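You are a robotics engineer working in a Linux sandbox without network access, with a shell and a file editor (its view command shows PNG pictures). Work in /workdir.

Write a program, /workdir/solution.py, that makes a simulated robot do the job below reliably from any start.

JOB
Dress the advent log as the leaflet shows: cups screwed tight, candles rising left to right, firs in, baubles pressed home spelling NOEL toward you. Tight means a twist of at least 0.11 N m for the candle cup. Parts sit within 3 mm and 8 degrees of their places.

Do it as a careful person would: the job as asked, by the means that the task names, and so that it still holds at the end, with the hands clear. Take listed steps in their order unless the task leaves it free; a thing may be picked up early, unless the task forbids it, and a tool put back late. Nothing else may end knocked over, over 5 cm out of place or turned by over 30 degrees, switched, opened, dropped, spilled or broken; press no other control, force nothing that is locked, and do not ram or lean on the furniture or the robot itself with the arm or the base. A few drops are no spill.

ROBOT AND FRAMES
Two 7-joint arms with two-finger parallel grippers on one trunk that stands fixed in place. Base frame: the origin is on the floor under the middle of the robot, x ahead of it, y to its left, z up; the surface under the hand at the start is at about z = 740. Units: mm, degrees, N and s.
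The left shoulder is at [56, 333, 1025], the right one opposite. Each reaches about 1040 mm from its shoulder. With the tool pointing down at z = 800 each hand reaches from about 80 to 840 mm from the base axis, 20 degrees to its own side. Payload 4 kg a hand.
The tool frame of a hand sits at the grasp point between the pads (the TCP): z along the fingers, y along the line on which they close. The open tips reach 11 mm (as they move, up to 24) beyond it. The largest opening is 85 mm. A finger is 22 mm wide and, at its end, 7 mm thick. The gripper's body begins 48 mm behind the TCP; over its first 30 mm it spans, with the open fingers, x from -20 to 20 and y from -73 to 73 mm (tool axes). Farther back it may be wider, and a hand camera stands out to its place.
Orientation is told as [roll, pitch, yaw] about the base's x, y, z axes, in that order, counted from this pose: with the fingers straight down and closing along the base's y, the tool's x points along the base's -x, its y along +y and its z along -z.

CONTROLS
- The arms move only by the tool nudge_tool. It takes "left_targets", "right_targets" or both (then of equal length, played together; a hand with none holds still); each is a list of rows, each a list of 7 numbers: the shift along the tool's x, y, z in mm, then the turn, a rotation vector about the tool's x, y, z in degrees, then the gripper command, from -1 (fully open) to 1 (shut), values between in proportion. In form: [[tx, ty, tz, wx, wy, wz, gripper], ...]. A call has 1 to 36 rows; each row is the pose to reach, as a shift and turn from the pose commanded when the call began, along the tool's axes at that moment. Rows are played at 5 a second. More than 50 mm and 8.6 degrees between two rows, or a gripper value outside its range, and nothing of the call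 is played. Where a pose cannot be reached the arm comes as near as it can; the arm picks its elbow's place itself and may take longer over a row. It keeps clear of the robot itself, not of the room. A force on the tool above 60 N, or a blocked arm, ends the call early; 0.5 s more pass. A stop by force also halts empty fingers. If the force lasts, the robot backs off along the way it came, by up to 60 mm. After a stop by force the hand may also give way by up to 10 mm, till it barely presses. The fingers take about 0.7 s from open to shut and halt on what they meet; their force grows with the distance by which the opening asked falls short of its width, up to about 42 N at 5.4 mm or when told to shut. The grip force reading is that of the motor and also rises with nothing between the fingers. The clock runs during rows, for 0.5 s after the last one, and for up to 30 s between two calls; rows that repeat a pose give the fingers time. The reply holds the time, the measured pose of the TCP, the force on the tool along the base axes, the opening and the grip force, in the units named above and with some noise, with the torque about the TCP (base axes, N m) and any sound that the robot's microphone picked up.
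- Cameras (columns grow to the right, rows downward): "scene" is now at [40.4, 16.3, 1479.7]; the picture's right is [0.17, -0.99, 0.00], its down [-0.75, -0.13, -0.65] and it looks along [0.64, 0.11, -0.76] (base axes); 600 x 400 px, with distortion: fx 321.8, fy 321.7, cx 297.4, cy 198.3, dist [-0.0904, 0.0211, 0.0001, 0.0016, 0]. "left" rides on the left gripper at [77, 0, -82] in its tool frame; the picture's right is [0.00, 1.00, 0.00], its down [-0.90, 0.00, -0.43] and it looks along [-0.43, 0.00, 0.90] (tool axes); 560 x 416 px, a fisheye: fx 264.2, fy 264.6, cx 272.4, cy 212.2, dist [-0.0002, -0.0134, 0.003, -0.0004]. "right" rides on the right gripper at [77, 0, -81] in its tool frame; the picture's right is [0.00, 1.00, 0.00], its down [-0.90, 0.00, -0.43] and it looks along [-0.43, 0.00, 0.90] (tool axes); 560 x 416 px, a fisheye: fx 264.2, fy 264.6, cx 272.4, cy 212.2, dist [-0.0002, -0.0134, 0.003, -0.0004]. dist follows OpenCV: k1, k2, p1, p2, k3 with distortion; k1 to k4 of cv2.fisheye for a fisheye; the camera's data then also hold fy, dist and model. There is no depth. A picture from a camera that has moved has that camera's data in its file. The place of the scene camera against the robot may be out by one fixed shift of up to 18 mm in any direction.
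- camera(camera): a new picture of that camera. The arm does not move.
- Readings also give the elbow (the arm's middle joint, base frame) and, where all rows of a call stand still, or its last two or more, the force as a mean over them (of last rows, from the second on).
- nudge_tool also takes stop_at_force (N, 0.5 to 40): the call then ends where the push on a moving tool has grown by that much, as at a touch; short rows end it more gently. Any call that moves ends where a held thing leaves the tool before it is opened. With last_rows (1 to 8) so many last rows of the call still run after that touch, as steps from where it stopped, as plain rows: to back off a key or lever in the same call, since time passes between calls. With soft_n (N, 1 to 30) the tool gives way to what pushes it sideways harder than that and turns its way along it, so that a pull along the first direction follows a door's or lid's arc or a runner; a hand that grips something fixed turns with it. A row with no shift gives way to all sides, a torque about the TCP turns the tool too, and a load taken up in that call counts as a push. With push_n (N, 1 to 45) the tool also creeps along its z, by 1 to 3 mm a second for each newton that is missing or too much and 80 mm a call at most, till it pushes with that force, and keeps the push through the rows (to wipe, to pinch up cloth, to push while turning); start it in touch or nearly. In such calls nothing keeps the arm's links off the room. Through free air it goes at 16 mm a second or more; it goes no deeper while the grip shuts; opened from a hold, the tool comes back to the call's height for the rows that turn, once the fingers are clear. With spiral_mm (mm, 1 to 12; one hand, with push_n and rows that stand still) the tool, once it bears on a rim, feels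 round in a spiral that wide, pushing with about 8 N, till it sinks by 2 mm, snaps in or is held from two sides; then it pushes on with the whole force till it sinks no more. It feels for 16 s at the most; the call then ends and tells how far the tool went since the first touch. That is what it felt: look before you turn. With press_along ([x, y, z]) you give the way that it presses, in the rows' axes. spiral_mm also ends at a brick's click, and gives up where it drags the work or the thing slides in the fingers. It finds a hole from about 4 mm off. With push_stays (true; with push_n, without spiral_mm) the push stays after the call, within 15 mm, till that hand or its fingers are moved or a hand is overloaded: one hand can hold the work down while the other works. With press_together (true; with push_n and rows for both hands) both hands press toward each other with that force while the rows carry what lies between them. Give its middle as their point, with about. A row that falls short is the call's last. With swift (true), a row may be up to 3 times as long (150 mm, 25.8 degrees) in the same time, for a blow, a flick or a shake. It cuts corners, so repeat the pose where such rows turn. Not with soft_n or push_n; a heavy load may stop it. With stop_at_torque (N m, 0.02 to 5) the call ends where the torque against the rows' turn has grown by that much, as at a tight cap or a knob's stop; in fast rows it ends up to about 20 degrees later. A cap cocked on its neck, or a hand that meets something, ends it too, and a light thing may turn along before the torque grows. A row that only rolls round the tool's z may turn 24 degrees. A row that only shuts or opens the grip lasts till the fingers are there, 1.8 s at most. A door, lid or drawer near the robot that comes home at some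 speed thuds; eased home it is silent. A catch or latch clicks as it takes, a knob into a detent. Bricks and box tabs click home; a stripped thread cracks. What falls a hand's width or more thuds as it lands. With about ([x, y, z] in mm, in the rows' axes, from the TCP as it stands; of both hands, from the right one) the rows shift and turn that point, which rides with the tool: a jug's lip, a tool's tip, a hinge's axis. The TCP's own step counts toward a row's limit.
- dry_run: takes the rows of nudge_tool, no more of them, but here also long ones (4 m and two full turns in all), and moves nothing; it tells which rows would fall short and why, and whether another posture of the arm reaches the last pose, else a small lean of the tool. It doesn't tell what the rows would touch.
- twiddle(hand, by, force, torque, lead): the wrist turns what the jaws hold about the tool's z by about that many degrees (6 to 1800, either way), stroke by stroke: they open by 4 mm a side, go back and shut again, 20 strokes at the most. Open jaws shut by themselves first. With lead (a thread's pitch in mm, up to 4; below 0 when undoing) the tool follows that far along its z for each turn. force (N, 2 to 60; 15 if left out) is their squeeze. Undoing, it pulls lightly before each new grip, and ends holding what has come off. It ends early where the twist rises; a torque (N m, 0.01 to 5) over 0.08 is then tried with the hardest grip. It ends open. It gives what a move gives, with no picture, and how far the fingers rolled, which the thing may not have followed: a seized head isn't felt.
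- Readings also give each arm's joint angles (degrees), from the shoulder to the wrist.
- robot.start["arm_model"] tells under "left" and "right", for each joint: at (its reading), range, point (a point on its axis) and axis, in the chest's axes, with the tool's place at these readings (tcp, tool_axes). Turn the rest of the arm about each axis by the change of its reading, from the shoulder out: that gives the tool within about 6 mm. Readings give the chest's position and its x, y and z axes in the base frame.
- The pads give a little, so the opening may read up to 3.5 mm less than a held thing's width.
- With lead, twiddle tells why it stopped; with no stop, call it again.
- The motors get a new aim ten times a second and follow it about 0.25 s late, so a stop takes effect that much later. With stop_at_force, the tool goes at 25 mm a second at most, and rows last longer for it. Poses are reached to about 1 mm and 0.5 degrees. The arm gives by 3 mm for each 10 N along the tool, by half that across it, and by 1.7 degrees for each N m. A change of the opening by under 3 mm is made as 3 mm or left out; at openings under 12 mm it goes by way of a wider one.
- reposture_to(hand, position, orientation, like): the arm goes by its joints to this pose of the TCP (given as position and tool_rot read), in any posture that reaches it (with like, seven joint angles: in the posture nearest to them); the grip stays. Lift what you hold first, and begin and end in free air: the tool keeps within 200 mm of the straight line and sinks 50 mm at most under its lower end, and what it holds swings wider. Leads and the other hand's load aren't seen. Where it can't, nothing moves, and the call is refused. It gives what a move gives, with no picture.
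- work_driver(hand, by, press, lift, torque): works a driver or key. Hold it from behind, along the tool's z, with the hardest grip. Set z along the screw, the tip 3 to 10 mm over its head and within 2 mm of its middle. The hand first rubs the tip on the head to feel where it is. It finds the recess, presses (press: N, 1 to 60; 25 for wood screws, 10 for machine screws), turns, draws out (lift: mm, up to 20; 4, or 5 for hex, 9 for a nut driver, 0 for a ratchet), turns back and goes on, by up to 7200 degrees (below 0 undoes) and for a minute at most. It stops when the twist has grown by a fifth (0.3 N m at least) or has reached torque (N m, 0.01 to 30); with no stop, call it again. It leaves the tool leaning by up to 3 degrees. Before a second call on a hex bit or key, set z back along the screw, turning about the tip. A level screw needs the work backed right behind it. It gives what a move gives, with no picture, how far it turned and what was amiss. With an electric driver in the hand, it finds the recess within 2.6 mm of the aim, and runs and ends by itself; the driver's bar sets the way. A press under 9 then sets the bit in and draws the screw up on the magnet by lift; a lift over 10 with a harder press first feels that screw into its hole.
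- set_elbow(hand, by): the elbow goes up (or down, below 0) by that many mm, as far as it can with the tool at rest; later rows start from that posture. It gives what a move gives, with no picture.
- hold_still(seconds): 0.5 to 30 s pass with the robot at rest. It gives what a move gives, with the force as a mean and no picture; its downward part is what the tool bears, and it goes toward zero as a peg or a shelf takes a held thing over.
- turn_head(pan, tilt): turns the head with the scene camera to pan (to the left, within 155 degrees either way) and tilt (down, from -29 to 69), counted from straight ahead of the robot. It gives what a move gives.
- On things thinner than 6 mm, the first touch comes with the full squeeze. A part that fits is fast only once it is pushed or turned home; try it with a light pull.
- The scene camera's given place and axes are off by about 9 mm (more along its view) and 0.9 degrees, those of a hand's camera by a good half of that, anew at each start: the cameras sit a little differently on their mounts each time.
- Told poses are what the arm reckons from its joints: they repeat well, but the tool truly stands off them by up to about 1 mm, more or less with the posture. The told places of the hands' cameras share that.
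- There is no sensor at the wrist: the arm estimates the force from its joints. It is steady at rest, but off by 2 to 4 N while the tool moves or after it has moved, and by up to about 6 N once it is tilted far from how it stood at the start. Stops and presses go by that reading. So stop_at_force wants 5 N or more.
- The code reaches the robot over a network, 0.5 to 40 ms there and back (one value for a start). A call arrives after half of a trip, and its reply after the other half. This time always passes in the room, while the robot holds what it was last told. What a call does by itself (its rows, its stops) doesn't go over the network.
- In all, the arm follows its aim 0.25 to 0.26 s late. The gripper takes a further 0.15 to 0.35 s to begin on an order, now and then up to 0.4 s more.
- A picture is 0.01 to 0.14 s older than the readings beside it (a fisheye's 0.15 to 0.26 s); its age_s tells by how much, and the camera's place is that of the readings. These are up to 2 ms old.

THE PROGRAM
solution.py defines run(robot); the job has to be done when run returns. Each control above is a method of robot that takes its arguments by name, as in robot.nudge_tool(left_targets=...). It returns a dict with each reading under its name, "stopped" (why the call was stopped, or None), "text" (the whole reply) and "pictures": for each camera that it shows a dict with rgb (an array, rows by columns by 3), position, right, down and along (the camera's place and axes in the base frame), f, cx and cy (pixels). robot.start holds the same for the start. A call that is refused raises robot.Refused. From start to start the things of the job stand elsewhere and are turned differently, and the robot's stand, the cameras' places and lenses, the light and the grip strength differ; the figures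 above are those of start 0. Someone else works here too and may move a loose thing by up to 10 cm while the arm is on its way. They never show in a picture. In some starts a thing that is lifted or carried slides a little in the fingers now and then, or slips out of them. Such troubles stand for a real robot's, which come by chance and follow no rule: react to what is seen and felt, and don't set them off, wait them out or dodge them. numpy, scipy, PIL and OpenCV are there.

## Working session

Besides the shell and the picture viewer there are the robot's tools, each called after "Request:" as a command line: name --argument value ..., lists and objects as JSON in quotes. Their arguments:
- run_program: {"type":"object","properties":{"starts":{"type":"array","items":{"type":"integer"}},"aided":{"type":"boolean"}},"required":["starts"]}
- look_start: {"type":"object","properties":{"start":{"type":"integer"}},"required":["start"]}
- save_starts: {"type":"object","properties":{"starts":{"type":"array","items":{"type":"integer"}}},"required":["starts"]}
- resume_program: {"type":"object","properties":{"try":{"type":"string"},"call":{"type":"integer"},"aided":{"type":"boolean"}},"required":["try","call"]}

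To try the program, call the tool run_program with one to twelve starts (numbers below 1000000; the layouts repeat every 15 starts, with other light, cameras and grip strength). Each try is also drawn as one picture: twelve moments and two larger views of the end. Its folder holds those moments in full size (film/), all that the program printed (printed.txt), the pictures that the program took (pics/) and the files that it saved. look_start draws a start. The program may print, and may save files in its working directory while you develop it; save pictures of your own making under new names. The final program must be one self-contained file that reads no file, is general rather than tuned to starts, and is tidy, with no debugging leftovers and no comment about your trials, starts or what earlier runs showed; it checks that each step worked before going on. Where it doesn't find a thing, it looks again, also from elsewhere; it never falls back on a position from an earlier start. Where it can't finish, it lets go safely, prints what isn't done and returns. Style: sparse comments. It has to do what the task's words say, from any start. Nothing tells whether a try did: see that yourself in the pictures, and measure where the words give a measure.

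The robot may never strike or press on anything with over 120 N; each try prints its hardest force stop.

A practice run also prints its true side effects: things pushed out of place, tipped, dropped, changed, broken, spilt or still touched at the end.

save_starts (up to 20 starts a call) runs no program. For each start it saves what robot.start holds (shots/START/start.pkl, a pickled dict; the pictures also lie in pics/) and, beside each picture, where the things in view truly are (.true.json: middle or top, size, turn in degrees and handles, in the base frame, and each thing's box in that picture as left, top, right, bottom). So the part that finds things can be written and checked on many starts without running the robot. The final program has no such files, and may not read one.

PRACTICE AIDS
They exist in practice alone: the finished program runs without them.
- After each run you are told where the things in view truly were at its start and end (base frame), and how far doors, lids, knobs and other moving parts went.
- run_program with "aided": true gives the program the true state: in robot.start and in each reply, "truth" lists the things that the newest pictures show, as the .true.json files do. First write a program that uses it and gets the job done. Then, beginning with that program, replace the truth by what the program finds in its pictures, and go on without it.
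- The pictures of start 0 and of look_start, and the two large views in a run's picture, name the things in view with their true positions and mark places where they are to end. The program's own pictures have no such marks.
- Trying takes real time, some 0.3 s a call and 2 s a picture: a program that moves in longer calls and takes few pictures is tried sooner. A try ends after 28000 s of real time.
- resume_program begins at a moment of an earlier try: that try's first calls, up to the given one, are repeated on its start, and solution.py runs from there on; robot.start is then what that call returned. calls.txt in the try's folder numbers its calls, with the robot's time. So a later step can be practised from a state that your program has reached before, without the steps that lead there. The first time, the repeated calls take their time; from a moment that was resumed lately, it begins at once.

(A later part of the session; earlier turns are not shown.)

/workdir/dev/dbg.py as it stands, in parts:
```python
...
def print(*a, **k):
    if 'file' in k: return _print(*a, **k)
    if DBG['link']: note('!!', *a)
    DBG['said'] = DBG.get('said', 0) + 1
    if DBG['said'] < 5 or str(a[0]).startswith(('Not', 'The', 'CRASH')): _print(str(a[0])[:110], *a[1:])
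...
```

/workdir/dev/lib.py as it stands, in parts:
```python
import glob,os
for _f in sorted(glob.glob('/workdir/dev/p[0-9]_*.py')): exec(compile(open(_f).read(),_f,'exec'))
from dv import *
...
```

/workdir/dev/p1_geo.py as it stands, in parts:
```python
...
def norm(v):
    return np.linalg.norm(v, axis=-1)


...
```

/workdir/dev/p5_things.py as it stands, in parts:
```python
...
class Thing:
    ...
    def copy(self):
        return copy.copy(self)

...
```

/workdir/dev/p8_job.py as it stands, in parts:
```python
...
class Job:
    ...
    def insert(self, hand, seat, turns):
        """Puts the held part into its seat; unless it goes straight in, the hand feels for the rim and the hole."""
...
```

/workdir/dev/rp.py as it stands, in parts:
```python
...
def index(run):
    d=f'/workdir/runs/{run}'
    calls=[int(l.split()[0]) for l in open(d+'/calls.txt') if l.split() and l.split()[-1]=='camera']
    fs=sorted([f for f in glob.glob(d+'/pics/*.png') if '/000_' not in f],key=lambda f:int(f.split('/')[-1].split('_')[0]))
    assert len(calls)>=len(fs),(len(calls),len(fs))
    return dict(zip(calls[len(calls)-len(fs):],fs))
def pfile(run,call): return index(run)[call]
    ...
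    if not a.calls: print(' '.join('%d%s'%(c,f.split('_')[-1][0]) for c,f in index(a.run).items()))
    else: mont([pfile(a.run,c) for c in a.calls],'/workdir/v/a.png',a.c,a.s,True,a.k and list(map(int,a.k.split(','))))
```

Request:
run_program --starts '[72,73,74,75,76,77,78,79,80,81]'

```text
start 72: the program ran to its end; ended at 1818 s after 723 calls; force stops 0; side effects: none; picture: runs/025_start72/film.png
truly, at the start (base frame, mm): birch log middle [711.0, -20.0, 768.0], turned -100.0 degrees; advent candle middle [713.0, -342.0, 775.0], turned -90.0 degrees; advent candle middle [777.0, -278.0, 783.0], turned -90.0 degrees; advent candle middle [713.0, -278.0, 790.0], turned -90.0 degrees; advent candle middle [777.0, -342.0, 798.0], turned -90.0 degrees; flat fir middle [747.0, 305.0, 794.0], turned -90.0 degrees; flat fir middle [747.0, 225.0, 794.0], turned -90.0 degrees; candle cup middle [515.0, -232.0, 754.0], turned -26.0 degrees; letter bauble middle [665.0, 230.0, 779.0], turned -90.0 degrees; candle cup middle [492.0, -350.0, 754.0], turned -168.0 degrees; letter bauble middle [489.0, 364.0, 757.0], turned -28.0 degrees; candle cup middle [595.0, -245.0, 754.0], turned -130.0 degrees; letter bauble middle [592.0, 382.0, 757.0], turned 125.0 degrees; candle cup middle [611.0, -382.0, 754.0], turned -32.0 degrees; letter bauble middle [427.0, 125.0, 757.0], turned 171.0 degrees; pick rack middle [665.0, 265.0, 750.0], turned -90.0 degrees
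truly, at the end (base frame, mm): birch log middle [496.0, -33.0, 768.0], turned -90.0 degrees; advent candle middle [526.0, 66.0, 830.0], turned -90.0 degrees; advent candle middle [526.0, 0.0, 838.0], turned -89.0 degrees; advent candle middle [526.0, -66.0, 845.0], turned -89.0 degrees; advent candle middle [526.0, -132.0, 853.0], turned -91.0 degrees; flat fir middle [496.0, -185.0, 819.0], turned 90.0 degrees; flat fir middle [496.0, 119.0, 819.0], turned -90.0 degrees; candle cup middle [526.0, 66.0, 799.0], turned -24.0 degrees; letter bauble middle [466.0, 66.0, 805.0], turned -91.0 degrees; candle cup middle [526.0, 0.0, 799.0], turned -166.0 degrees; letter bauble middle [466.0, 0.0, 805.0], turned -91.0 degrees; candle cup middle [526.0, -66.0, 799.0], turned -128.0 degrees; letter bauble middle [466.0, -66.0, 805.0], turned -89.0 degrees; candle cup middle [526.0, -132.0, 799.0], turned -31.0 degrees; letter bauble middle [466.0, -132.0, 805.0], turned -91.0 degrees
The log is dressed.

start 73: the program ran to its end; ended at 1779 s after 752 calls; force stops 0; side effects: none; picture: runs/025_start73/film.png
truly, at the start (base frame, mm): birch log middle [671.0, 16.0, 768.0], turned -90.0 degrees; advent candle middle [725.0, -298.0, 775.0], turned -93.0 degrees; advent candle middle [793.0, -238.0, 783.0], turned -93.0 degrees; advent candle middle [729.0, -234.0, 790.0], turned -93.0 degrees; advent candle middle [789.0, -302.0, 798.0], turned -93.0 degrees; flat fir middle [749.0, 328.0, 794.0], turned -94.0 degrees; flat fir middle [744.0, 249.0, 794.0], turned -94.0 degrees; candle cup middle [474.0, -128.0, 754.0], turned 84.0 degrees; letter bauble middle [662.0, 259.0, 779.0], turned -94.0 degrees; candle cup middle [657.0,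 -341.0, 754.0], turned -90.0 degrees; letter bauble middle [570.0, 388.0, 765.0], turned 72.0 degrees; candle cup middle [621.0, -227.0, 754.0], turned 34.0 degrees; letter bauble middle [670.0, 419.0, 757.0], turned -24.0 degrees; candle cup middle [551.0, -315.0, 754.0], turned -173.0 degrees; letter bauble middle [554.0, 218.0, 765.0], turned -117.0 degrees; pick rack middle [665.0, 294.0, 750.0], turned -94.0 degrees
truly, at the end (base frame, mm): birch log middle [490.0, 2.0, 768.0], turned -90.0 degrees; advent candle middle [520.0, 101.0, 830.0], turned -93.0 degrees; advent candle middle [520.0, 35.0, 838.0], turned -90.0 degrees; advent candle middle [519.0, -31.0, 845.0], turned -90.0 degrees; advent candle middle [519.0, -97.0, 853.0], turned -91.0 degrees; flat fir middle [491.0, 155.0, 819.0], turned -91.0 degrees; flat fir middle [489.0, -149.0, 819.0], turned 89.0 degrees; candle cup middle [521.0, 101.0, 799.0], turned 130.0 degrees; letter bauble middle [461.0, 102.0, 805.0], turned -89.0 degrees; candle cup middle [519.0, -97.0, 799.0], turned -89.0 degrees; letter bauble middle [460.0, 36.0, 805.0], turned -87.0 degrees; candle cup middle [520.0, -31.0, 799.0], turned 35.0 degrees; letter bauble middle [460.0, -30.0, 805.0], turned -86.0 degrees; candle cup middle [520.0, 35.0, 799.0], turned -172.0 degrees; letter bauble middle [459.0, -96.0, 805.0], turned -88.0 degrees
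cup 1: the right fingers closed to 0 mm instead of 30 mm
The log is dressed.

start 74: the program ran to its end; ended at 1836 s after 729 calls; force stops 0; side effects: none; picture: runs/025_start74/film.png
truly, at the start (base frame, mm): birch log middle [688.0, 118.0, 768.0], turned -89.0 degrees; advent candle middle [706.0, -223.0, 775.0], turned -87.0 degrees; advent candle middle [767.0, -156.0, 783.0], turned -87.0 degrees; advent candle middle [703.0, -159.0, 790.0], turned -87.0 degrees; advent candle middle [770.0, -219.0, 798.0], turned -87.0 degrees; flat fir middle [680.0, 513.0, 794.0], turned -65.0 degrees; flat fir middle [714.0, 440.0, 794.0], turned -65.0 degrees; candle cup middle [528.0, -13.0, 754.0], turned -2.0 degrees; letter bauble middle [637.0, 410.0, 779.0], turned -65.0 degrees; candle cup middle [525.0, -158.0, 754.0], turned -148.0 degrees; letter bauble middle [518.0, 327.0, 757.0], turned 146.0 degrees; candle cup middle [566.0, -67.0, 754.0], turned 22.0 degrees; letter bauble middle [608.0, 474.0, 779.0], turned -65.0 degrees; candle cup middle [607.0, -158.0, 754.0], turned -86.0 degrees; letter bauble middle [538.0, 178.0, 757.0], turned 98.0 degrees; pick rack middle [622.0, 442.0, 750.0], turned -65.0 degrees
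truly, at the end (base frame, mm): birch log middle [496.0, 58.0, 768.0], turned -90.0 degrees; advent candle middle [525.0, 157.0, 830.0], turned -89.0 degrees; advent candle middle [526.0, 91.0, 838.0], turned -86.0 degrees; advent candle middle [527.0, 25.0, 845.0], turned -88.0 degrees; advent candle middle [527.0, -41.0, 853.0], turned -90.0 degrees; flat fir middle [497.0, -94.0, 819.0], turned 90.0 degrees; flat fir middle [495.0, 209.0, 819.0], turned -90.0 degrees; candle cup middle [526.0, 157.0, 799.0], turned -1.0 degrees; letter bauble middle [466.0, 156.0, 805.0], turned -91.0 degrees; candle cup middle [526.0, 25.0, 799.0], turned -147.0 degrees; letter bauble middle [466.0, 90.0, 805.0], turned -91.0 degrees; candle cup middle [526.0, 91.0, 799.0], turned 28.0 degrees; letter bauble middle [467.0, 24.0, 805.0], turned -89.0 degrees; candle cup middle [527.0, -41.0, 799.0], turned -84.0 degrees; letter bauble middle [467.0, -42.0, 805.0], turned -91.0 degrees; pick rack middle [622.0, 441.0, 750.0], turned -65.0 degrees
placing the log: the cup is no longer where it was seen
The log is dressed.

start 75: the program ran to its end; ended at 1722 s after 693 calls; force stops 0; side effects: none; picture: runs/025_start75/film.png
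truly, at the start (base frame, mm): birch log middle [650.0, 55.0, 768.0], turned -123.0 degrees; advent candle middle [719.0, -250.0, 775.0], turned -90.0 degrees; advent candle middle [783.0, -186.0, 783.0], turned -90.0 degrees; advent candle middle [719.0, -186.0, 790.0], turned -90.0 degrees; advent candle middle [783.0, -250.0, 798.0], turned -90.0 degrees; flat fir middle [768.0, 393.0, 794.0], turned -88.0 degrees; flat fir middle [771.0, 313.0, 794.0], turned -88.0 degrees; candle cup middle [556.0, -175.0, 754.0], turned -95.0 degrees; letter bauble middle [689.0, 315.0, 779.0], turned -88.0 degrees; candle cup middle [437.0, -261.0, 754.0], turned 57.0 degrees; letter bauble middle [482.0, 367.0, 757.0], turned -128.0 degrees; candle cup middle [630.0, -174.0, 754.0], turned -52.0 degrees; letter bauble middle [642.0, 470.0, 757.0], turned 6.0 degrees; candle cup middle [647.0, -247.0, 754.0], turned 112.0 degrees; letter bauble middle [412.0, 252.0, 757.0], turned 101.0 degrees; pick rack middle [687.0, 350.0, 750.0], turned -88.0 degrees
truly, at the end (base frame, mm): birch log middle [495.0, 56.0, 768.0], turned -90.0 degrees; advent candle middle [524.0, 155.0, 830.0], turned -88.0 degrees; advent candle middle [525.0, 89.0, 838.0], turned -89.0 degrees; advent candle middle [525.0, 23.0, 845.0], turned -87.0 degrees; advent candle middle [526.0, -43.0, 853.0], turned -88.0 degrees; flat fir middle [496.0, -96.0, 819.0], turned 90.0 degrees; flat fir middle [494.0, 207.0, 819.0], turned -90.0 degrees; candle cup middle [525.0, 89.0, 799.0], turned -94.0 degrees; letter bauble middle [465.0, 154.0, 805.0], turned -90.0 degrees; candle cup middle [525.0, 155.0, 799.0], turned 59.0 degrees; letter bauble middle [465.0, 88.0, 805.0], turned -88.0 degrees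; candle cup middle [525.0, 23.0, 799.0], turned -49.0 degrees; letter bauble middle [465.0, 22.0, 805.0], turned -87.0 degrees; candle cup middle [526.0, -43.0, 799.0], turned 125.0 degrees; letter bauble middle [466.0, -44.0, 805.0], turned -89.0 degrees
The log is dressed.

start 76: the program ran to its end; ended at 2061 s after 846 calls; force stops 0; side effects: none; picture: runs/025_start76/film.png
truly, at the start (base frame, mm): birch log middle [716.0, -80.0, 768.0], turned -92.0 degrees; advent candle middle [710.0, -416.0, 775.0], turned -82.0 degrees; advent candle middle [764.0, -344.0, 783.0], turned -82.0 degrees; advent candle middle [701.0, -353.0, 790.0], turned -82.0 degrees; advent candle middle [773.0, -407.0, 798.0], turned -82.0 degrees; flat fir middle [765.0, 281.0, 794.0], turned -89.0 degrees; flat fir middle [767.0, 201.0, 794.0], turned -89.0 degrees; candle cup middle [493.0, -261.0, 754.0], turned 17.0 degrees; letter bauble middle [685.0, 204.0, 779.0], turned -89.0 degrees; candle cup middle [531.0, -410.0, 754.0], turned -36.0 degrees; letter bauble middle [399.0, 130.0, 757.0], turned -76.0 degrees; candle cup middle [581.0, -208.0, 754.0], turned 107.0 degrees; letter bauble middle [618.0, 319.0, 765.0], turned 132.0 degrees; candle cup middle [627.0, -311.0, 754.0], turned -89.0 degrees; letter bauble middle [513.0, 71.0, 757.0], turned -101.0 degrees; pick rack middle [684.0, 239.0, 750.0], turned -89.0 degrees
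truly, at the end (base frame, mm): birch log middle [502.0, -57.0, 768.0], turned -89.0 degrees; advent candle middle [531.0, 42.0, 830.0], turned -90.0 degrees; advent candle middle [531.0, -24.0, 838.0], turned -88.0 degrees; advent candle middle [532.0, -89.0, 845.0], turned -88.0 degrees; advent candle middle [533.0, -155.0, 853.0], turned -89.0 degrees; flat fir middle [503.0, -209.0, 819.0], turned 91.0 degrees; flat fir middle [500.0, 95.0, 819.0], turned 90.0 degrees; candle cup middle [531.0, 43.0, 799.0], turned 18.0 degrees; letter bauble middle [471.0, 42.0, 805.0], turned -89.0 degrees; candle cup middle [532.0, -89.0, 799.0], turned -33.0 degrees; letter bauble middle [471.0, -24.0, 805.0], turned -89.0 degrees; candle cup middle [531.0, -23.0, 799.0], turned 108.0 degrees; letter bauble middle [472.0, -90.0, 805.0], turned -88.0 degrees; candle cup middle [533.0, -155.0, 799.0], turned -88.0 degrees; letter bauble middle [473.0, -156.0, 805.0], turned -89.0 degrees; tree topper middle [555.0, 620.0, 781.0], turned -90.0 degrees
fir 1: the fir does not go in
The log is dressed.

start 77: the program ran to its end; ended at 1634 s after 635 calls; force stops 0; side effects: none; picture: runs/025_start77/film.png
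truly, at the start (base frame, mm): birch log middle [629.0, 49.0, 768.0], turned 51.0 degrees; advent candle middle [723.0, -271.0, 775.0], turned -87.0 degrees; advent candle middle [784.0, -204.0, 783.0], turned -87.0 degrees; advent candle middle [720.0, -207.0, 790.0], turned -87.0 degrees; advent candle middle [787.0, -268.0, 798.0], turned -87.0 degrees; flat fir middle [747.0, 355.0, 794.0], turned -90.0 degrees; flat fir middle [747.0, 275.0, 794.0], turned -90.0 degrees; candle cup middle [530.0, -226.0, 754.0], turned 62.0 degrees; letter bauble middle [665.0, 280.0, 779.0], turned -90.0 degrees; candle cup middle [473.0, -297.0, 754.0], turned -106.0 degrees; letter bauble middle [497.0, 313.0, 757.0], turned 74.0 degrees; candle cup middle [593.0, -173.0, 754.0], turned -77.0 degrees; letter bauble middle [715.0, 424.0, 757.0], turned 0.0 degrees; candle cup middle [652.0, -237.0, 754.0], turned -84.0 degrees; letter bauble middle [590.0, 280.0, 779.0], turned -90.0 degrees; tree topper middle [555.0, 720.0, 781.0], turned -90.0 degrees
truly, at the end (base frame, mm): birch log middle [473.0, 24.0, 768.0], turned -90.0 degrees; advent candle middle [502.0, 123.0, 830.0], turned -90.0 degrees; advent candle middle [503.0, 58.0, 838.0], turned -89.0 degrees; advent candle middle [503.0, -8.0, 845.0], turned -90.0 degrees; advent candle middle [504.0, -74.0, 853.0], turned -89.0 degrees; flat fir middle [475.0, -128.0, 819.0], turned 90.0 degrees; flat fir middle [472.0, 176.0, 819.0], turned -89.0 degrees; candle cup middle [503.0, 57.0, 799.0], turned 62.0 degrees; letter bauble middle [442.0, 123.0, 805.0], turned -89.0 degrees; candle cup middle [502.0, 123.0, 799.0], turned -104.0 degrees; letter bauble middle [443.0, 57.0, 805.0], turned -89.0 degrees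; candle cup middle [504.0, -9.0, 799.0], turned -76.0 degrees; letter bauble middle [444.0, -9.0, 805.0], turned -87.0 degrees; candle cup middle [504.0, -75.0, 799.0], turned -93.0 degrees; letter bauble middle [444.0, -75.0, 805.0], turned -89.0 degrees
The log is dressed.

start 78: the program ran to its end; ended at 1604 s after 600 calls; force stops 0; side effects: none; picture: runs/025_start78/film.png
truly, at the start (base frame, mm): birch log middle [710.0, 21.0, 768.0], turned -86.0 degrees; advent candle middle [698.0, -290.0, 775.0], turned -86.0 degrees; advent candle middle [758.0, -222.0, 783.0], turned -86.0 degrees; advent candle middle [694.0, -226.0, 790.0], turned -86.0 degrees; advent candle middle [762.0, -286.0, 798.0], turned -86.0 degrees; flat fir middle [793.0, 375.0, 794.0], turned -92.0 degrees; flat fir middle [791.0, 295.0, 794.0], turned -92.0 degrees; candle cup middle [461.0, -236.0, 754.0], turned 152.0 degrees; letter bauble middle [709.0, 302.0, 779.0], turned -92.0 degrees; candle cup middle [410.0, -315.0, 754.0], turned -84.0 degrees; letter bauble middle [484.0, 372.0, 757.0], turned -179.0 degrees; candle cup middle [491.0, -165.0, 754.0], turned 142.0 degrees; letter bauble middle [711.0, 372.0, 779.0], turned -92.0 degrees; candle cup middle [603.0, -202.0, 754.0], turned -171.0 degrees; letter bauble middle [544.0, 93.0, 757.0], turned 129.0 degrees; candle rack middle [728.0, -256.0, 748.0], turned -86.0 degrees
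truly, at the end (base frame, mm): birch log middle [493.0, 43.0, 768.0], turned -90.0 degrees; advent candle middle [524.0, 142.0, 830.0], turned -89.0 degrees; advent candle middle [523.0, 76.0, 838.0], turned -89.0 degrees; advent candle middle [523.0, 9.0, 845.0], turned -87.0 degrees; advent candle middle [523.0, -56.0, 853.0], turned -88.0 degrees; flat fir middle [494.0, 195.0, 819.0], turned -90.0 degrees; flat fir middle [493.0, -109.0, 819.0], turned 90.0 degrees; candle cup middle [524.0, 76.0, 799.0], turned 156.0 degrees; letter bauble middle [464.0, 142.0, 805.0], turned -90.0 degrees; candle cup middle [524.0, 142.0, 799.0], turned -84.0 degrees; letter bauble middle [464.0, 76.0, 805.0], turned -89.0 degrees; candle cup middle [523.0, 10.0, 799.0], turned 145.0 degrees; letter bauble middle [463.0, 10.0, 805.0], turned -91.0 degrees; candle cup middle [523.0, -56.0, 799.0], turned -167.0 degrees; letter bauble middle [463.0, -56.0, 805.0], turned -91.0 degrees
The log is dressed.

start 79: the program ran to its end; ended at 1555 s after 586 calls; force stops 0; side effects: none; picture: runs/025_start79/film.png
truly, at the start (base frame, mm): birch log middle [697.0, -65.0, 768.0], turned -104.0 degrees; advent candle middle [751.0, -373.0, 775.0], turned -117.0 degrees; advent candle middle [837.0, -346.0, 783.0], turned -117.0 degrees; advent candle middle [780.0, -316.0, 790.0], turned -117.0 degrees; advent candle middle [808.0, -403.0, 798.0], turned -117.0 degrees; flat fir middle [747.0, 255.0, 794.0], turned -90.0 degrees; flat fir middle [747.0, 175.0, 794.0], turned -90.0 degrees; candle cup middle [539.0, -174.0, 754.0], turned 180.0 degrees; letter bauble middle [665.0, 180.0, 779.0], turned -90.0 degrees; candle cup middle [546.0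, -433.0, 754.0], turned -32.0 degrees; letter bauble middle [489.0, 329.0, 757.0], turned 75.0 degrees; candle cup middle [613.0, -365.0, 754.0], turned -116.0 degrees; letter bauble middle [665.0, 250.0, 779.0], turned -90.0 degrees; candle cup middle [605.0, -307.0, 754.0], turned -107.0 degrees; letter bauble middle [379.0, 156.0, 757.0], turned 100.0 degrees; pick rack middle [665.0, 215.0, 750.0], turned -90.0 degrees
truly, at the end (base frame, mm): birch log middle [495.0, -77.0, 768.0], turned -91.0 degrees; advent candle middle [526.0, 22.0, 830.0], turned -89.0 degrees; advent candle middle [525.0, -45.0, 838.0], turned -87.0 degrees; advent candle middle [524.0, -110.0, 845.0], turned -90.0 degrees; advent candle middle [523.0, -176.0, 853.0], turned -90.0 degrees; flat fir middle [492.0, -229.0, 819.0], turned 89.0 degrees; flat fir middle [497.0, 75.0, 819.0], turned -91.0 degrees; candle cup middle [526.0, 22.0, 799.0], turned -178.0 degrees; letter bauble middle [466.0, 23.0, 805.0], turned -90.0 degrees; candle cup middle [525.0, -44.0, 799.0], turned -31.0 degrees; letter bauble middle [465.0, -43.0, 805.0], turned -89.0 degrees; candle cup middle [523.0, -176.0, 799.0], turned -114.0 degrees; letter bauble middle [464.0, -109.0, 805.0], turned -88.0 degrees; candle cup middle [524.0, -110.0, 799.0], turned -94.0 degrees; letter bauble middle [463.0, -175.0, 805.0], turned -89.0 degrees; tree topper middle [555.0, 620.0, 781.0], turned -90.0 degrees
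The log is dressed.

start 80: the program ran to its end; ended at 2135 s after 901 calls; force stops 0; side effects: none; picture: runs/025_start80/film.png
truly, at the start (base frame, mm): birch log middle [702.0, -83.0, 768.0], turned 104.0 degrees; advent candle middle [707.0, -401.0, 775.0], turned -80.0 degrees; advent candle middle [759.0, -327.0, 783.0], turned -80.0 degrees; advent candle middle [696.0, -338.0, 790.0], turned -80.0 degrees; advent candle middle [770.0, -390.0, 798.0], turned -80.0 degrees; flat fir middle [752.0, 251.0, 794.0], turned -91.0 degrees; flat fir middle [751.0, 171.0, 794.0], turned -91.0 degrees; candle cup middle [551.0, -186.0, 754.0], turned 163.0 degrees; letter bauble middle [669.0, 177.0, 779.0], turned -91.0 degrees; candle cup middle [422.0, -327.0, 754.0], turned 60.0 degrees; letter bauble middle [472.0, 312.0, 757.0], turned 94.0 degrees; candle cup middle [545.0, -293.0, 754.0], turned -106.0 degrees; letter bauble middle [626.0, 303.0, 763.0], turned 125.0 degrees; candle cup middle [606.0, -353.0, 754.0], turned -103.0 degrees; letter bauble middle [485.0, 131.0, 757.0], turned 108.0 degrees; pick rack middle [669.0, 212.0, 750.0], turned -91.0 degrees
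truly, at the end (base frame, mm): birch log middle [472.0, -62.0, 768.0], turned -90.0 degrees; advent candle middle [503.0, 37.0, 830.0], turned -91.0 degrees; advent candle middle [502.0, -29.0, 838.0], turned -87.0 degrees; advent candle middle [502.0, -94.0, 845.0], turned -88.0 degrees; advent candle middle [502.0, -161.0, 853.0], turned -91.0 degrees; flat fir middle [472.0, -213.0, 819.0], turned 90.0 degrees; flat fir middle [473.0, 90.0, 819.0], turned -90.0 degrees; candle cup middle [503.0, 37.0, 799.0], turned 174.0 degrees; letter bauble middle [443.0, 38.0, 805.0], turned -91.0 degrees; candle cup middle [502.0, -29.0, 799.0], turned 62.0 degrees; letter bauble middle [442.0, -28.0, 805.0], turned -90.0 degrees; candle cup middle [502.0, -95.0, 799.0], turned -104.0 degrees; letter bauble middle [442.0, -94.0, 805.0], turned -89.0 degrees; candle cup middle [502.0, -161.0, 799.0], turned -102.0 degrees; letter bauble middle [442.0, -160.0, 805.0], turned -91.0 degrees; tree topper middle [555.0, 620.0, 781.0], turned -90.0 degrees
placing the log: the cup is no longer where it was seen
bauble 3: the bauble is no longer where it was seen
bauble 2: the letter has turned out of sight
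The log is dressed.

start 81: the program ran to its end; ended at 1842 s after 725 calls; force stops 0; side effects: none; picture: runs/025_start81/film.png
truly, at the start (base frame, mm): birch log middle [675.0, -79.0, 768.0], turned 117.0 degrees; advent candle middle [720.0, -424.0, 775.0], turned -90.0 degrees; advent candle middle [784.0, -360.0, 783.0], turned -90.0 degrees; advent candle middle [720.0, -360.0, 790.0], turned -90.0 degrees; advent candle middle [784.0, -424.0, 798.0], turned -90.0 degrees; flat fir middle [765.0, 254.0, 794.0], turned -90.0 degrees; flat fir middle [765.0, 174.0, 794.0], turned -90.0 degrees; candle cup middle [425.0, -304.0, 754.0], turned -111.0 degrees; letter bauble middle [683.0, 180.0, 779.0], turned -90.0 degrees; candle cup middle [463.0, -362.0, 754.0], turned -50.0 degrees; letter bauble middle [538.0, 359.0, 757.0], turned 38.0 degrees; candle cup middle [536.0, -310.0, 754.0], turned -164.0 degrees; letter bauble middle [719.0, 315.0, 763.0], turned 117.0 degrees; candle cup middle [638.0, -397.0, 754.0], turned -36.0 degrees; letter bauble middle [382.0, 124.0, 757.0], turned 156.0 degrees; pick rack middle [683.0, 215.0, 750.0], turned -90.0 degrees
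truly, at the end (base frame, mm): birch log middle [475.0, -62.0, 768.0], turned -91.0 degrees; advent candle middle [508.0, 36.0, 830.0], turned -91.0 degrees; advent candle middle [506.0, -30.0, 838.0], turned -91.0 degrees; advent candle middle [504.0, -96.0, 845.0], turned -89.0 degrees; advent candle middle [503.0, -161.0, 853.0], turned -90.0 degrees; flat fir middle [472.0, -214.0, 819.0], turned 89.0 degrees; flat fir middle [479.0, 90.0, 819.0], turned -91.0 degrees; candle cup middle [508.0, 36.0, 799.0], turned -108.0 degrees; letter bauble middle [448.0, 38.0, 805.0], turned -92.0 degrees; candle cup middle [506.0, -30.0, 799.0], turned -48.0 degrees; letter bauble middle [446.0, -28.0, 805.0], turned -91.0 degrees; candle cup middle [505.0, -96.0, 799.0], turned -164.0 degrees; letter bauble middle [445.0, -94.0, 805.0], turned -91.0 degrees; candle cup middle [503.0, -162.0, 799.0], turned -35.0 degrees; letter bauble middle [443.0, -160.0, 805.0], turned -92.0 degrees; tree topper middle [555.0, 620.0, 781.0], turned -90.0 degrees
The log is dressed.
```

```bash
cd /workdir; md5sum solution.py runs/025_start*/solution.py; for d in runs/025_start*; do echo "$d: $(tr '\n' '|' < $d/printed.txt)"; done; ls runs/025_start80/film; python3 -c "
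import cv2;print(cv2.imread('runs/025_start80/film.png').shape)"
```

```text
bcca097cdeeca7ec72196243b57ab2af  solution.py
bcca097cdeeca7ec72196243b57ab2af  runs/025_start72/solution.py
bcca097cdeeca7ec72196243b57ab2af  runs/025_start73/solution.py
bcca097cdeeca7ec72196243b57ab2af  runs/025_start74/solution.py
bcca097cdeeca7ec72196243b57ab2af  runs/025_start75/solution.py
bcca097cdeeca7ec72196243b57ab2af  runs/025_start76/solution.py
bcca097cdeeca7ec72196243b57ab2af  runs/025_start77/solution.py
bcca097cdeeca7ec72196243b57ab2af  runs/025_start78/solution.py
bcca097cdeeca7ec72196243b57ab2af  runs/025_start79/solution.py
bcca097cdeeca7ec72196243b57ab2af  runs/025_start80/solution.py
bcca097cdeeca7ec72196243b57ab2af  runs/025_start81/solution.py
runs/025_start72: The log is dressed.|
runs/025_start73: cup 1: the right fingers closed to 0 mm instead of 30 mm|The log is dressed.|
runs/025_start74: placing the log: the cup is no longer where it was seen|The log is dressed.|
runs/025_start75: The log is dressed.|
runs/025_start76: fir 1: the fir does not go in|The log is dressed.|
runs/025_start77: The log is dressed.|
runs/025_start78: The log is dressed.|
runs/025_start79: The log is dressed.|
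runs/025_start80: placing the log: the cup is no longer where it was seen|bauble 3: the bauble is no longer where it was seen|bauble 2: the letter has turned out of sight|The log is dressed.|
runs/025_start81: The log is dressed.|
00_0s.png
01_46s.png
02_108s.png
03_157s.png
04_245s.png
05_376s.png
06_637s.png
07_1056s.png
08_1307s.png
09_1526s.png
10_1882s.png
11_2135s.png
(1000, 1280, 3)
```

View /workdir/runs/025_start80/film.png

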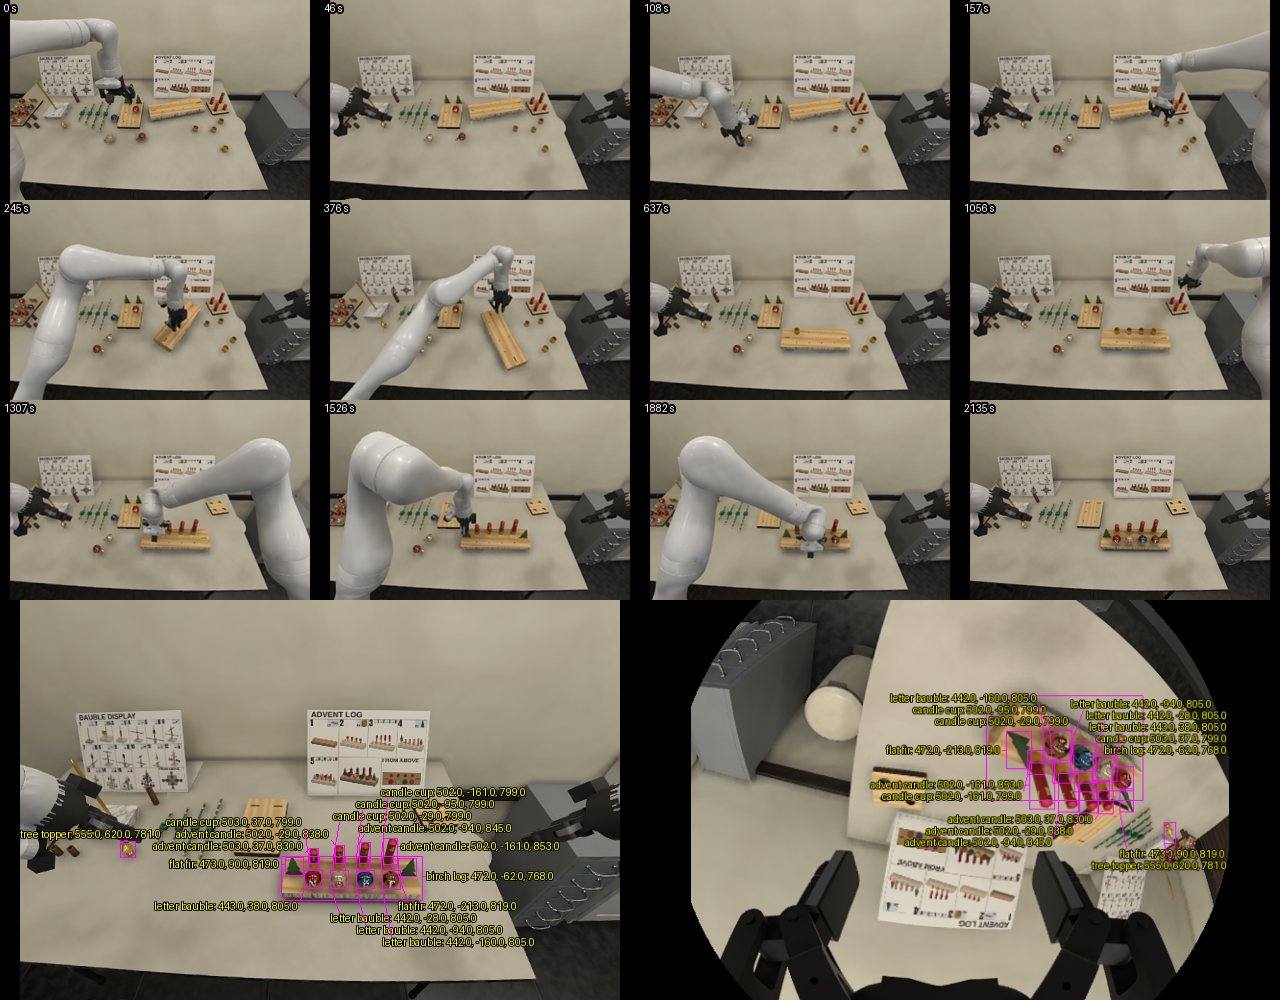

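```bash
cd /workdir/dev; cat > /tmp/m.py <<'E'
import sys; sys.path.insert(0,'/workdir/dev')
from rp import *
import cv2,numpy as np
ims=[]
for s in range(72,82):
    ix=index(f'025_start{s}'); L=[c for c in ix if ix[c].endswith('left.png')]
    im=cv2.imread(ix[L[-3]])[20:330,60:520].copy()
    cv2.putText(im,str(s),(6,22),0,0.7,(0,255,255),2); ims.append(im)
ims+= [np.zeros_like(ims[0])]*2
cv2.imwrite('/workdir/v/a.png',np.vstack([np.hstack(ims[i:i+4]) for i in (0,4,8)]))
E
python3 /tmp/m.py
```

```text
(no output)
```

View /workdir/v/a.png

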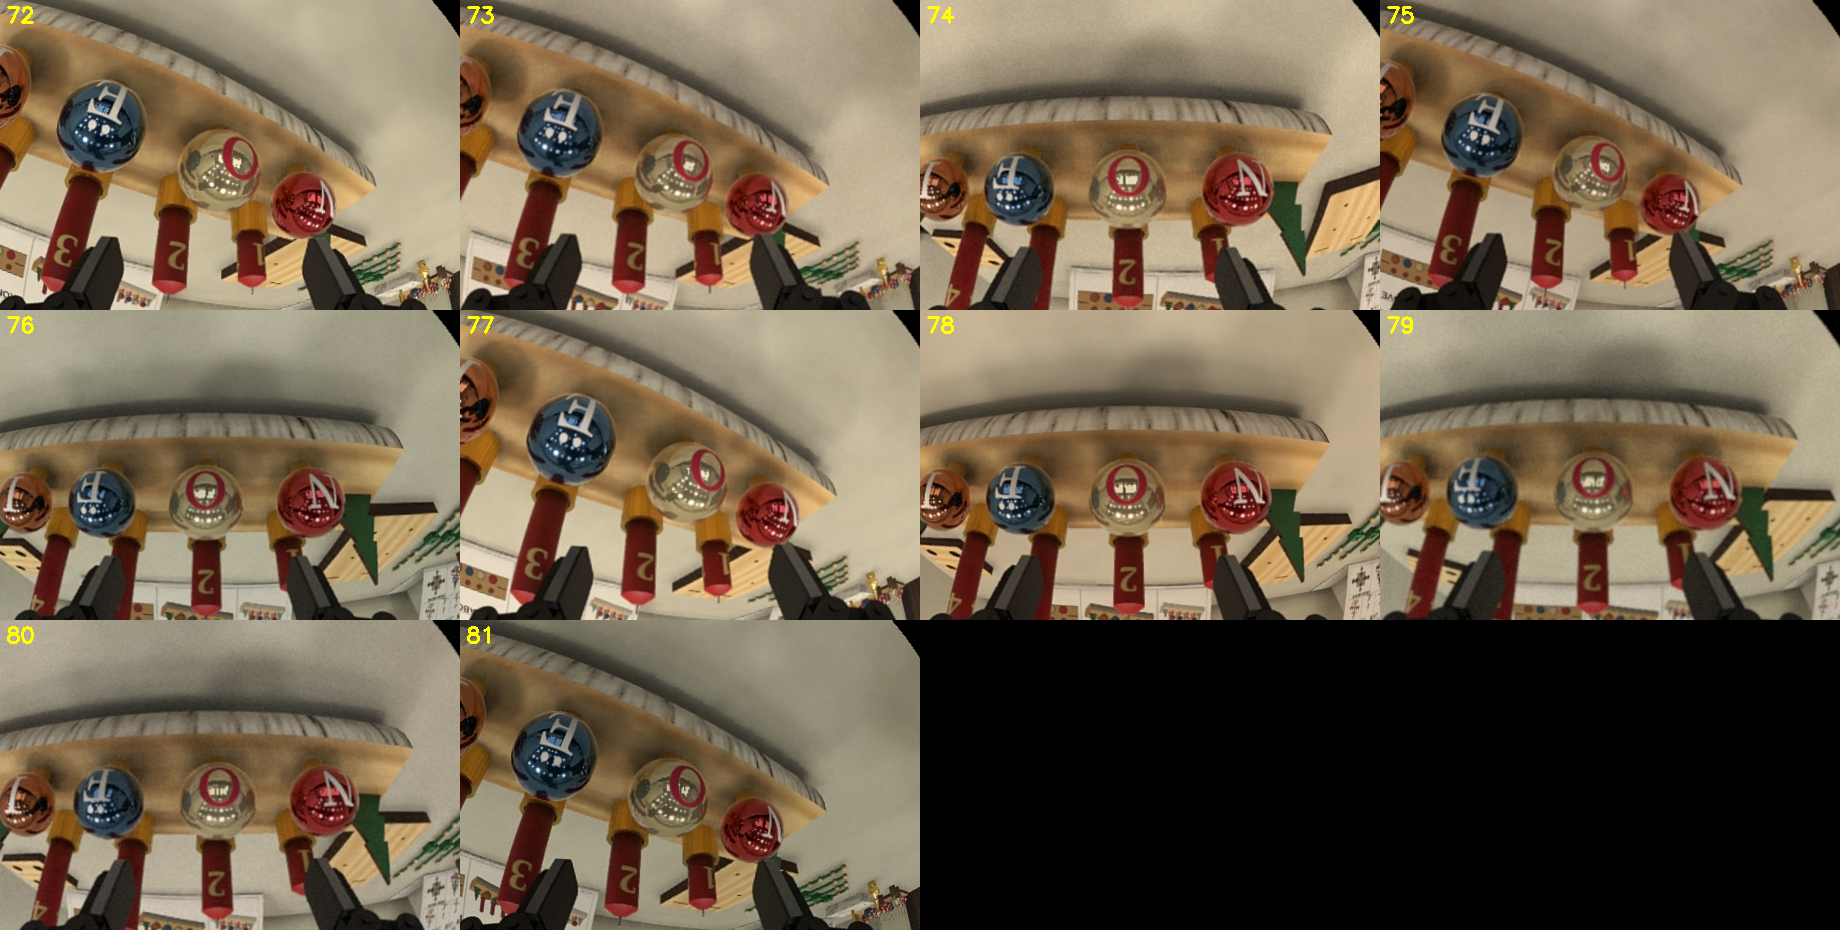

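```bash
cat > /tmp/chk.py <<'E'
import numpy as np
R={72:((496,-33,-90),[(526,66,-90),(526,0,-89),(526,-66,-89),(526,-132,-91)],[(496,119,-90),(496,-185,90)],[(466,66,-91),(466,0,-91),(466,-66,-89),(466,-132,-91)]),
73:((490,2,-90),[(520,101,-93),(520,35,-90),(519,-31,-90),(519,-97,-91)],[(491,155,-91),(489,-149,89)],[(461,102,-89),(460,36,-87),(460,-30,-86),(459,-96,-88)]),
74:((496,58,-90),[(525,157,-89),(526,91,-86),(527,25,-88),(527,-41,-90)],[(495,209,-90),(497,-94,90)],[(466,156,-91),(466,90,-91),(467,24,-89),(467,-42,-91)]),
75:((495,56,-90),[(524,155,-88),(525,89,-89),(525,23,-87),(526,-43,-88)],[(494,207,-90),(496,-96,90)],[(465,154,-90),(465,88,-88),(465,22,-87),(466,-44,-89)]),
76:((502,-57,-89),[(531,42,-90),(531,-24,-88),(532,-89,-88),(533,-155,-89)],[(500,95,90),(503,-209,91)],[(471,42,-89),(471,-24,-89),(472,-90,-88),(473,-156,-89)]),
77:((473,24,-90),[(502,123,-90),(503,58,-89),(503,-8,-90),(504,-74,-89)],[(472,176,-89),(475,-128,90)],[(442,123,-89),(443,57,-89),(444,-9,-87),(444,-75,-89)]),
78:((493,43,-90),[(524,142,-89),(523,76,-89),(523,9,-87),(523,-56,-88)],[(494,195,-90),(493,-109,90)],[(464,142,-90),(464,76,-89),(463,10,-91),(463,-56,-91)]),
79:((495,-77,-91),[(526,22,-89),(525,-45,-87),(524,-110,-90),(523,-176,-90)],[(497,75,-91),(492,-229,89)],[(466,23,-90),(465,-43,-89),(464,-109,-88),(463,-175,-89)]),
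80:((472,-62,-90),[(503,37,-91),(502,-29,-87),(502,-94,-88),(502,-161,-91)],[(473,90,-90),(472,-213,90)],[(443,38,-91),(442,-28,-90),(442,-94,-89),(442,-160,-91)]),
81:((475,-62,-91),[(508,36,-91),(506,-30,-91),(504,-96,-89),(503,-161,-90)],[(479,90,-91),(472,-214,89)],[(448,38,-92),(446,-28,-91),(445,-94,-91),(443,-160,-92)])}
row=(-99,-33,33,99)
for s,(l,c,f,b) in R.items():
    a=np.radians(l[2]); X=np.array([np.cos(a),np.sin(a)]); Y=np.array([-X[1],X[0]])
    d=[];t=[]
    for ps,ss,m in ((c,[(x,30) for x in row],360),(f,[(-152,0),(152,0)],180),(b,[(x,-30) for x in row],360)):
        for p,q in zip(ps,ss):
            d.append(np.linalg.norm(np.array(p[:2])-l[:2]-q[0]*X-q[1]*Y)); t.append(abs((p[2]-l[2]+m/2)%m-m/2))
    print(s,'max off %.1f mm, %d deg'%(max(d),max(t)))
E
python3 /tmp/chk.py; cd /workdir/dev; for s in 73 76 80; do echo "-- $s"; awk '$4=="camera"{ if ($1-last>30) printf "%d-%d ", last, $1; last=$1 }' ../runs/025_start$s/calls.txt; echo; done; python3 rp.py 025_start73 | cut -c1-420; python3 rp.py 025_start76 | tr ' ' '\n' | awk -F'[lr]' '$1>370 && $1<620' | tr '\n' ' '; echo; python3 rp.py 025_start80 | tr ' ' '\n' | awk -F'[lr]' '$1>520' | tr '\n' ' '; grep -n twiddle ../runs/025_start73/calls.txt | head -3
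```

```text
72 max off 0.0 mm, 1 deg
73 max off 1.4 mm, 4 deg
74 max off 1.4 mm, 4 deg
75 max off 1.4 mm, 3 deg
76 max off 1.7 mm, 1 deg
77 max off 2.0 mm, 3 deg
78 max off 1.0 mm, 3 deg
79 max off 0.9 mm, 4 deg
80 max off 1.4 mm, 3 deg
81 max off 1.4 mm, 2 deg
-- 73
366-454 475-522 
-- 76
409-534 
-- 80
455-543 
8l 9r 13l 16l 18l 20l 27r 30r 32r 34r 39l 40r 42l 44l 61r 75l 84r 100l 101r 103l 106l 109l 114r 117r 120r 124l 125r 128r 137l 138r 140r 142r 145r 148r 150r 157r 166l 167r 170r 178r 190l 191r 194r 203r 215l 216r 219r 228r 240l 241r 244r 247r 255r 262r 267l 268r 271r 274r 281r 290r 294l 295r 298r 301r 309r 319r 323l 324r 327r 330r 338r 346r 350l 351r 354l 365l 366r 454l 459l 460r 463l 474l 475r 522l 526l 527r 529l 532l
380l 387l 391l 392r 395l 405l 406r 408l 409r 534l 535r 537l 539l 542l 545l 547l 560l 563l 565l 568l 571l 588r 601l 605l 606r 608l 611l 619l 
543l 547l 548r 552l 562l 570l 574l 575r 577l 580l 588l 595l 598l 606l 610l 617l 622l 623r 625l 627l 638l 640l 641r 643l 646l 654l 661l 671l 682l 693l 696l 703l 708l 714l 719l 720r 722l 724l 732l 752l 754l 762l 767l 778l 779r 781l 784l 792l 799l 811l 814l 821l 824l 832l 837l 838r 841l 844l 853l 856l 863l 871r 873r 875r 877r 884l 887l 889l 891l 893l 895l 900l 901r 160:160 429.4 s twiddle
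161:161 452.7 s twiddle
183:183 562.5 s twiddle
```

```bash
cd /workdir/dev; cat > /tmp/m.py <<'E'
import sys; sys.path.insert(0,'/workdir/dev')
from rp import *
import cv2,numpy as np
ims=[]
for s,c in ((73,125),(73,128),(73,138),(76,409),(76,534),(76,547),(80,732),(80,752),(80,754),(80,762),(80,767),(80,778)):
    im=cv2.imread(pfile(f'025_start{s}',c)); im=cv2.resize(im,None,fx=.85,fy=.85,interpolation=cv2.INTER_AREA)
    cv2.putText(im,f'{s}:{c}',(6,22),0,0.7,(0,255,255),2); ims.append(im)
cv2.imwrite('/workdir/v/a.png',np.vstack([np.hstack(ims[i:i+3]) for i in (0,3,6,9)]))
E
python3 /tmp/m.py; sed -n '125,138p' ../runs/025_start73/calls.txt | tr '\n' '|'
```

```text
125 290.8 s camera|126 298.4 s nudge_tool|127 303.1 s nudge_tool|128 303.1 s camera|129 303.9 s nudge_tool|130 306.2 s nudge_tool|131 307.5 s nudge_tool|132 308.4 s nudge_tool|133 309.5 s nudge_tool|134 311.2 s nudge_tool|135 315.9 s nudge_tool|136 320.7 s nudge_tool|137 320.7 s camera|138 320.7 s camera|
```

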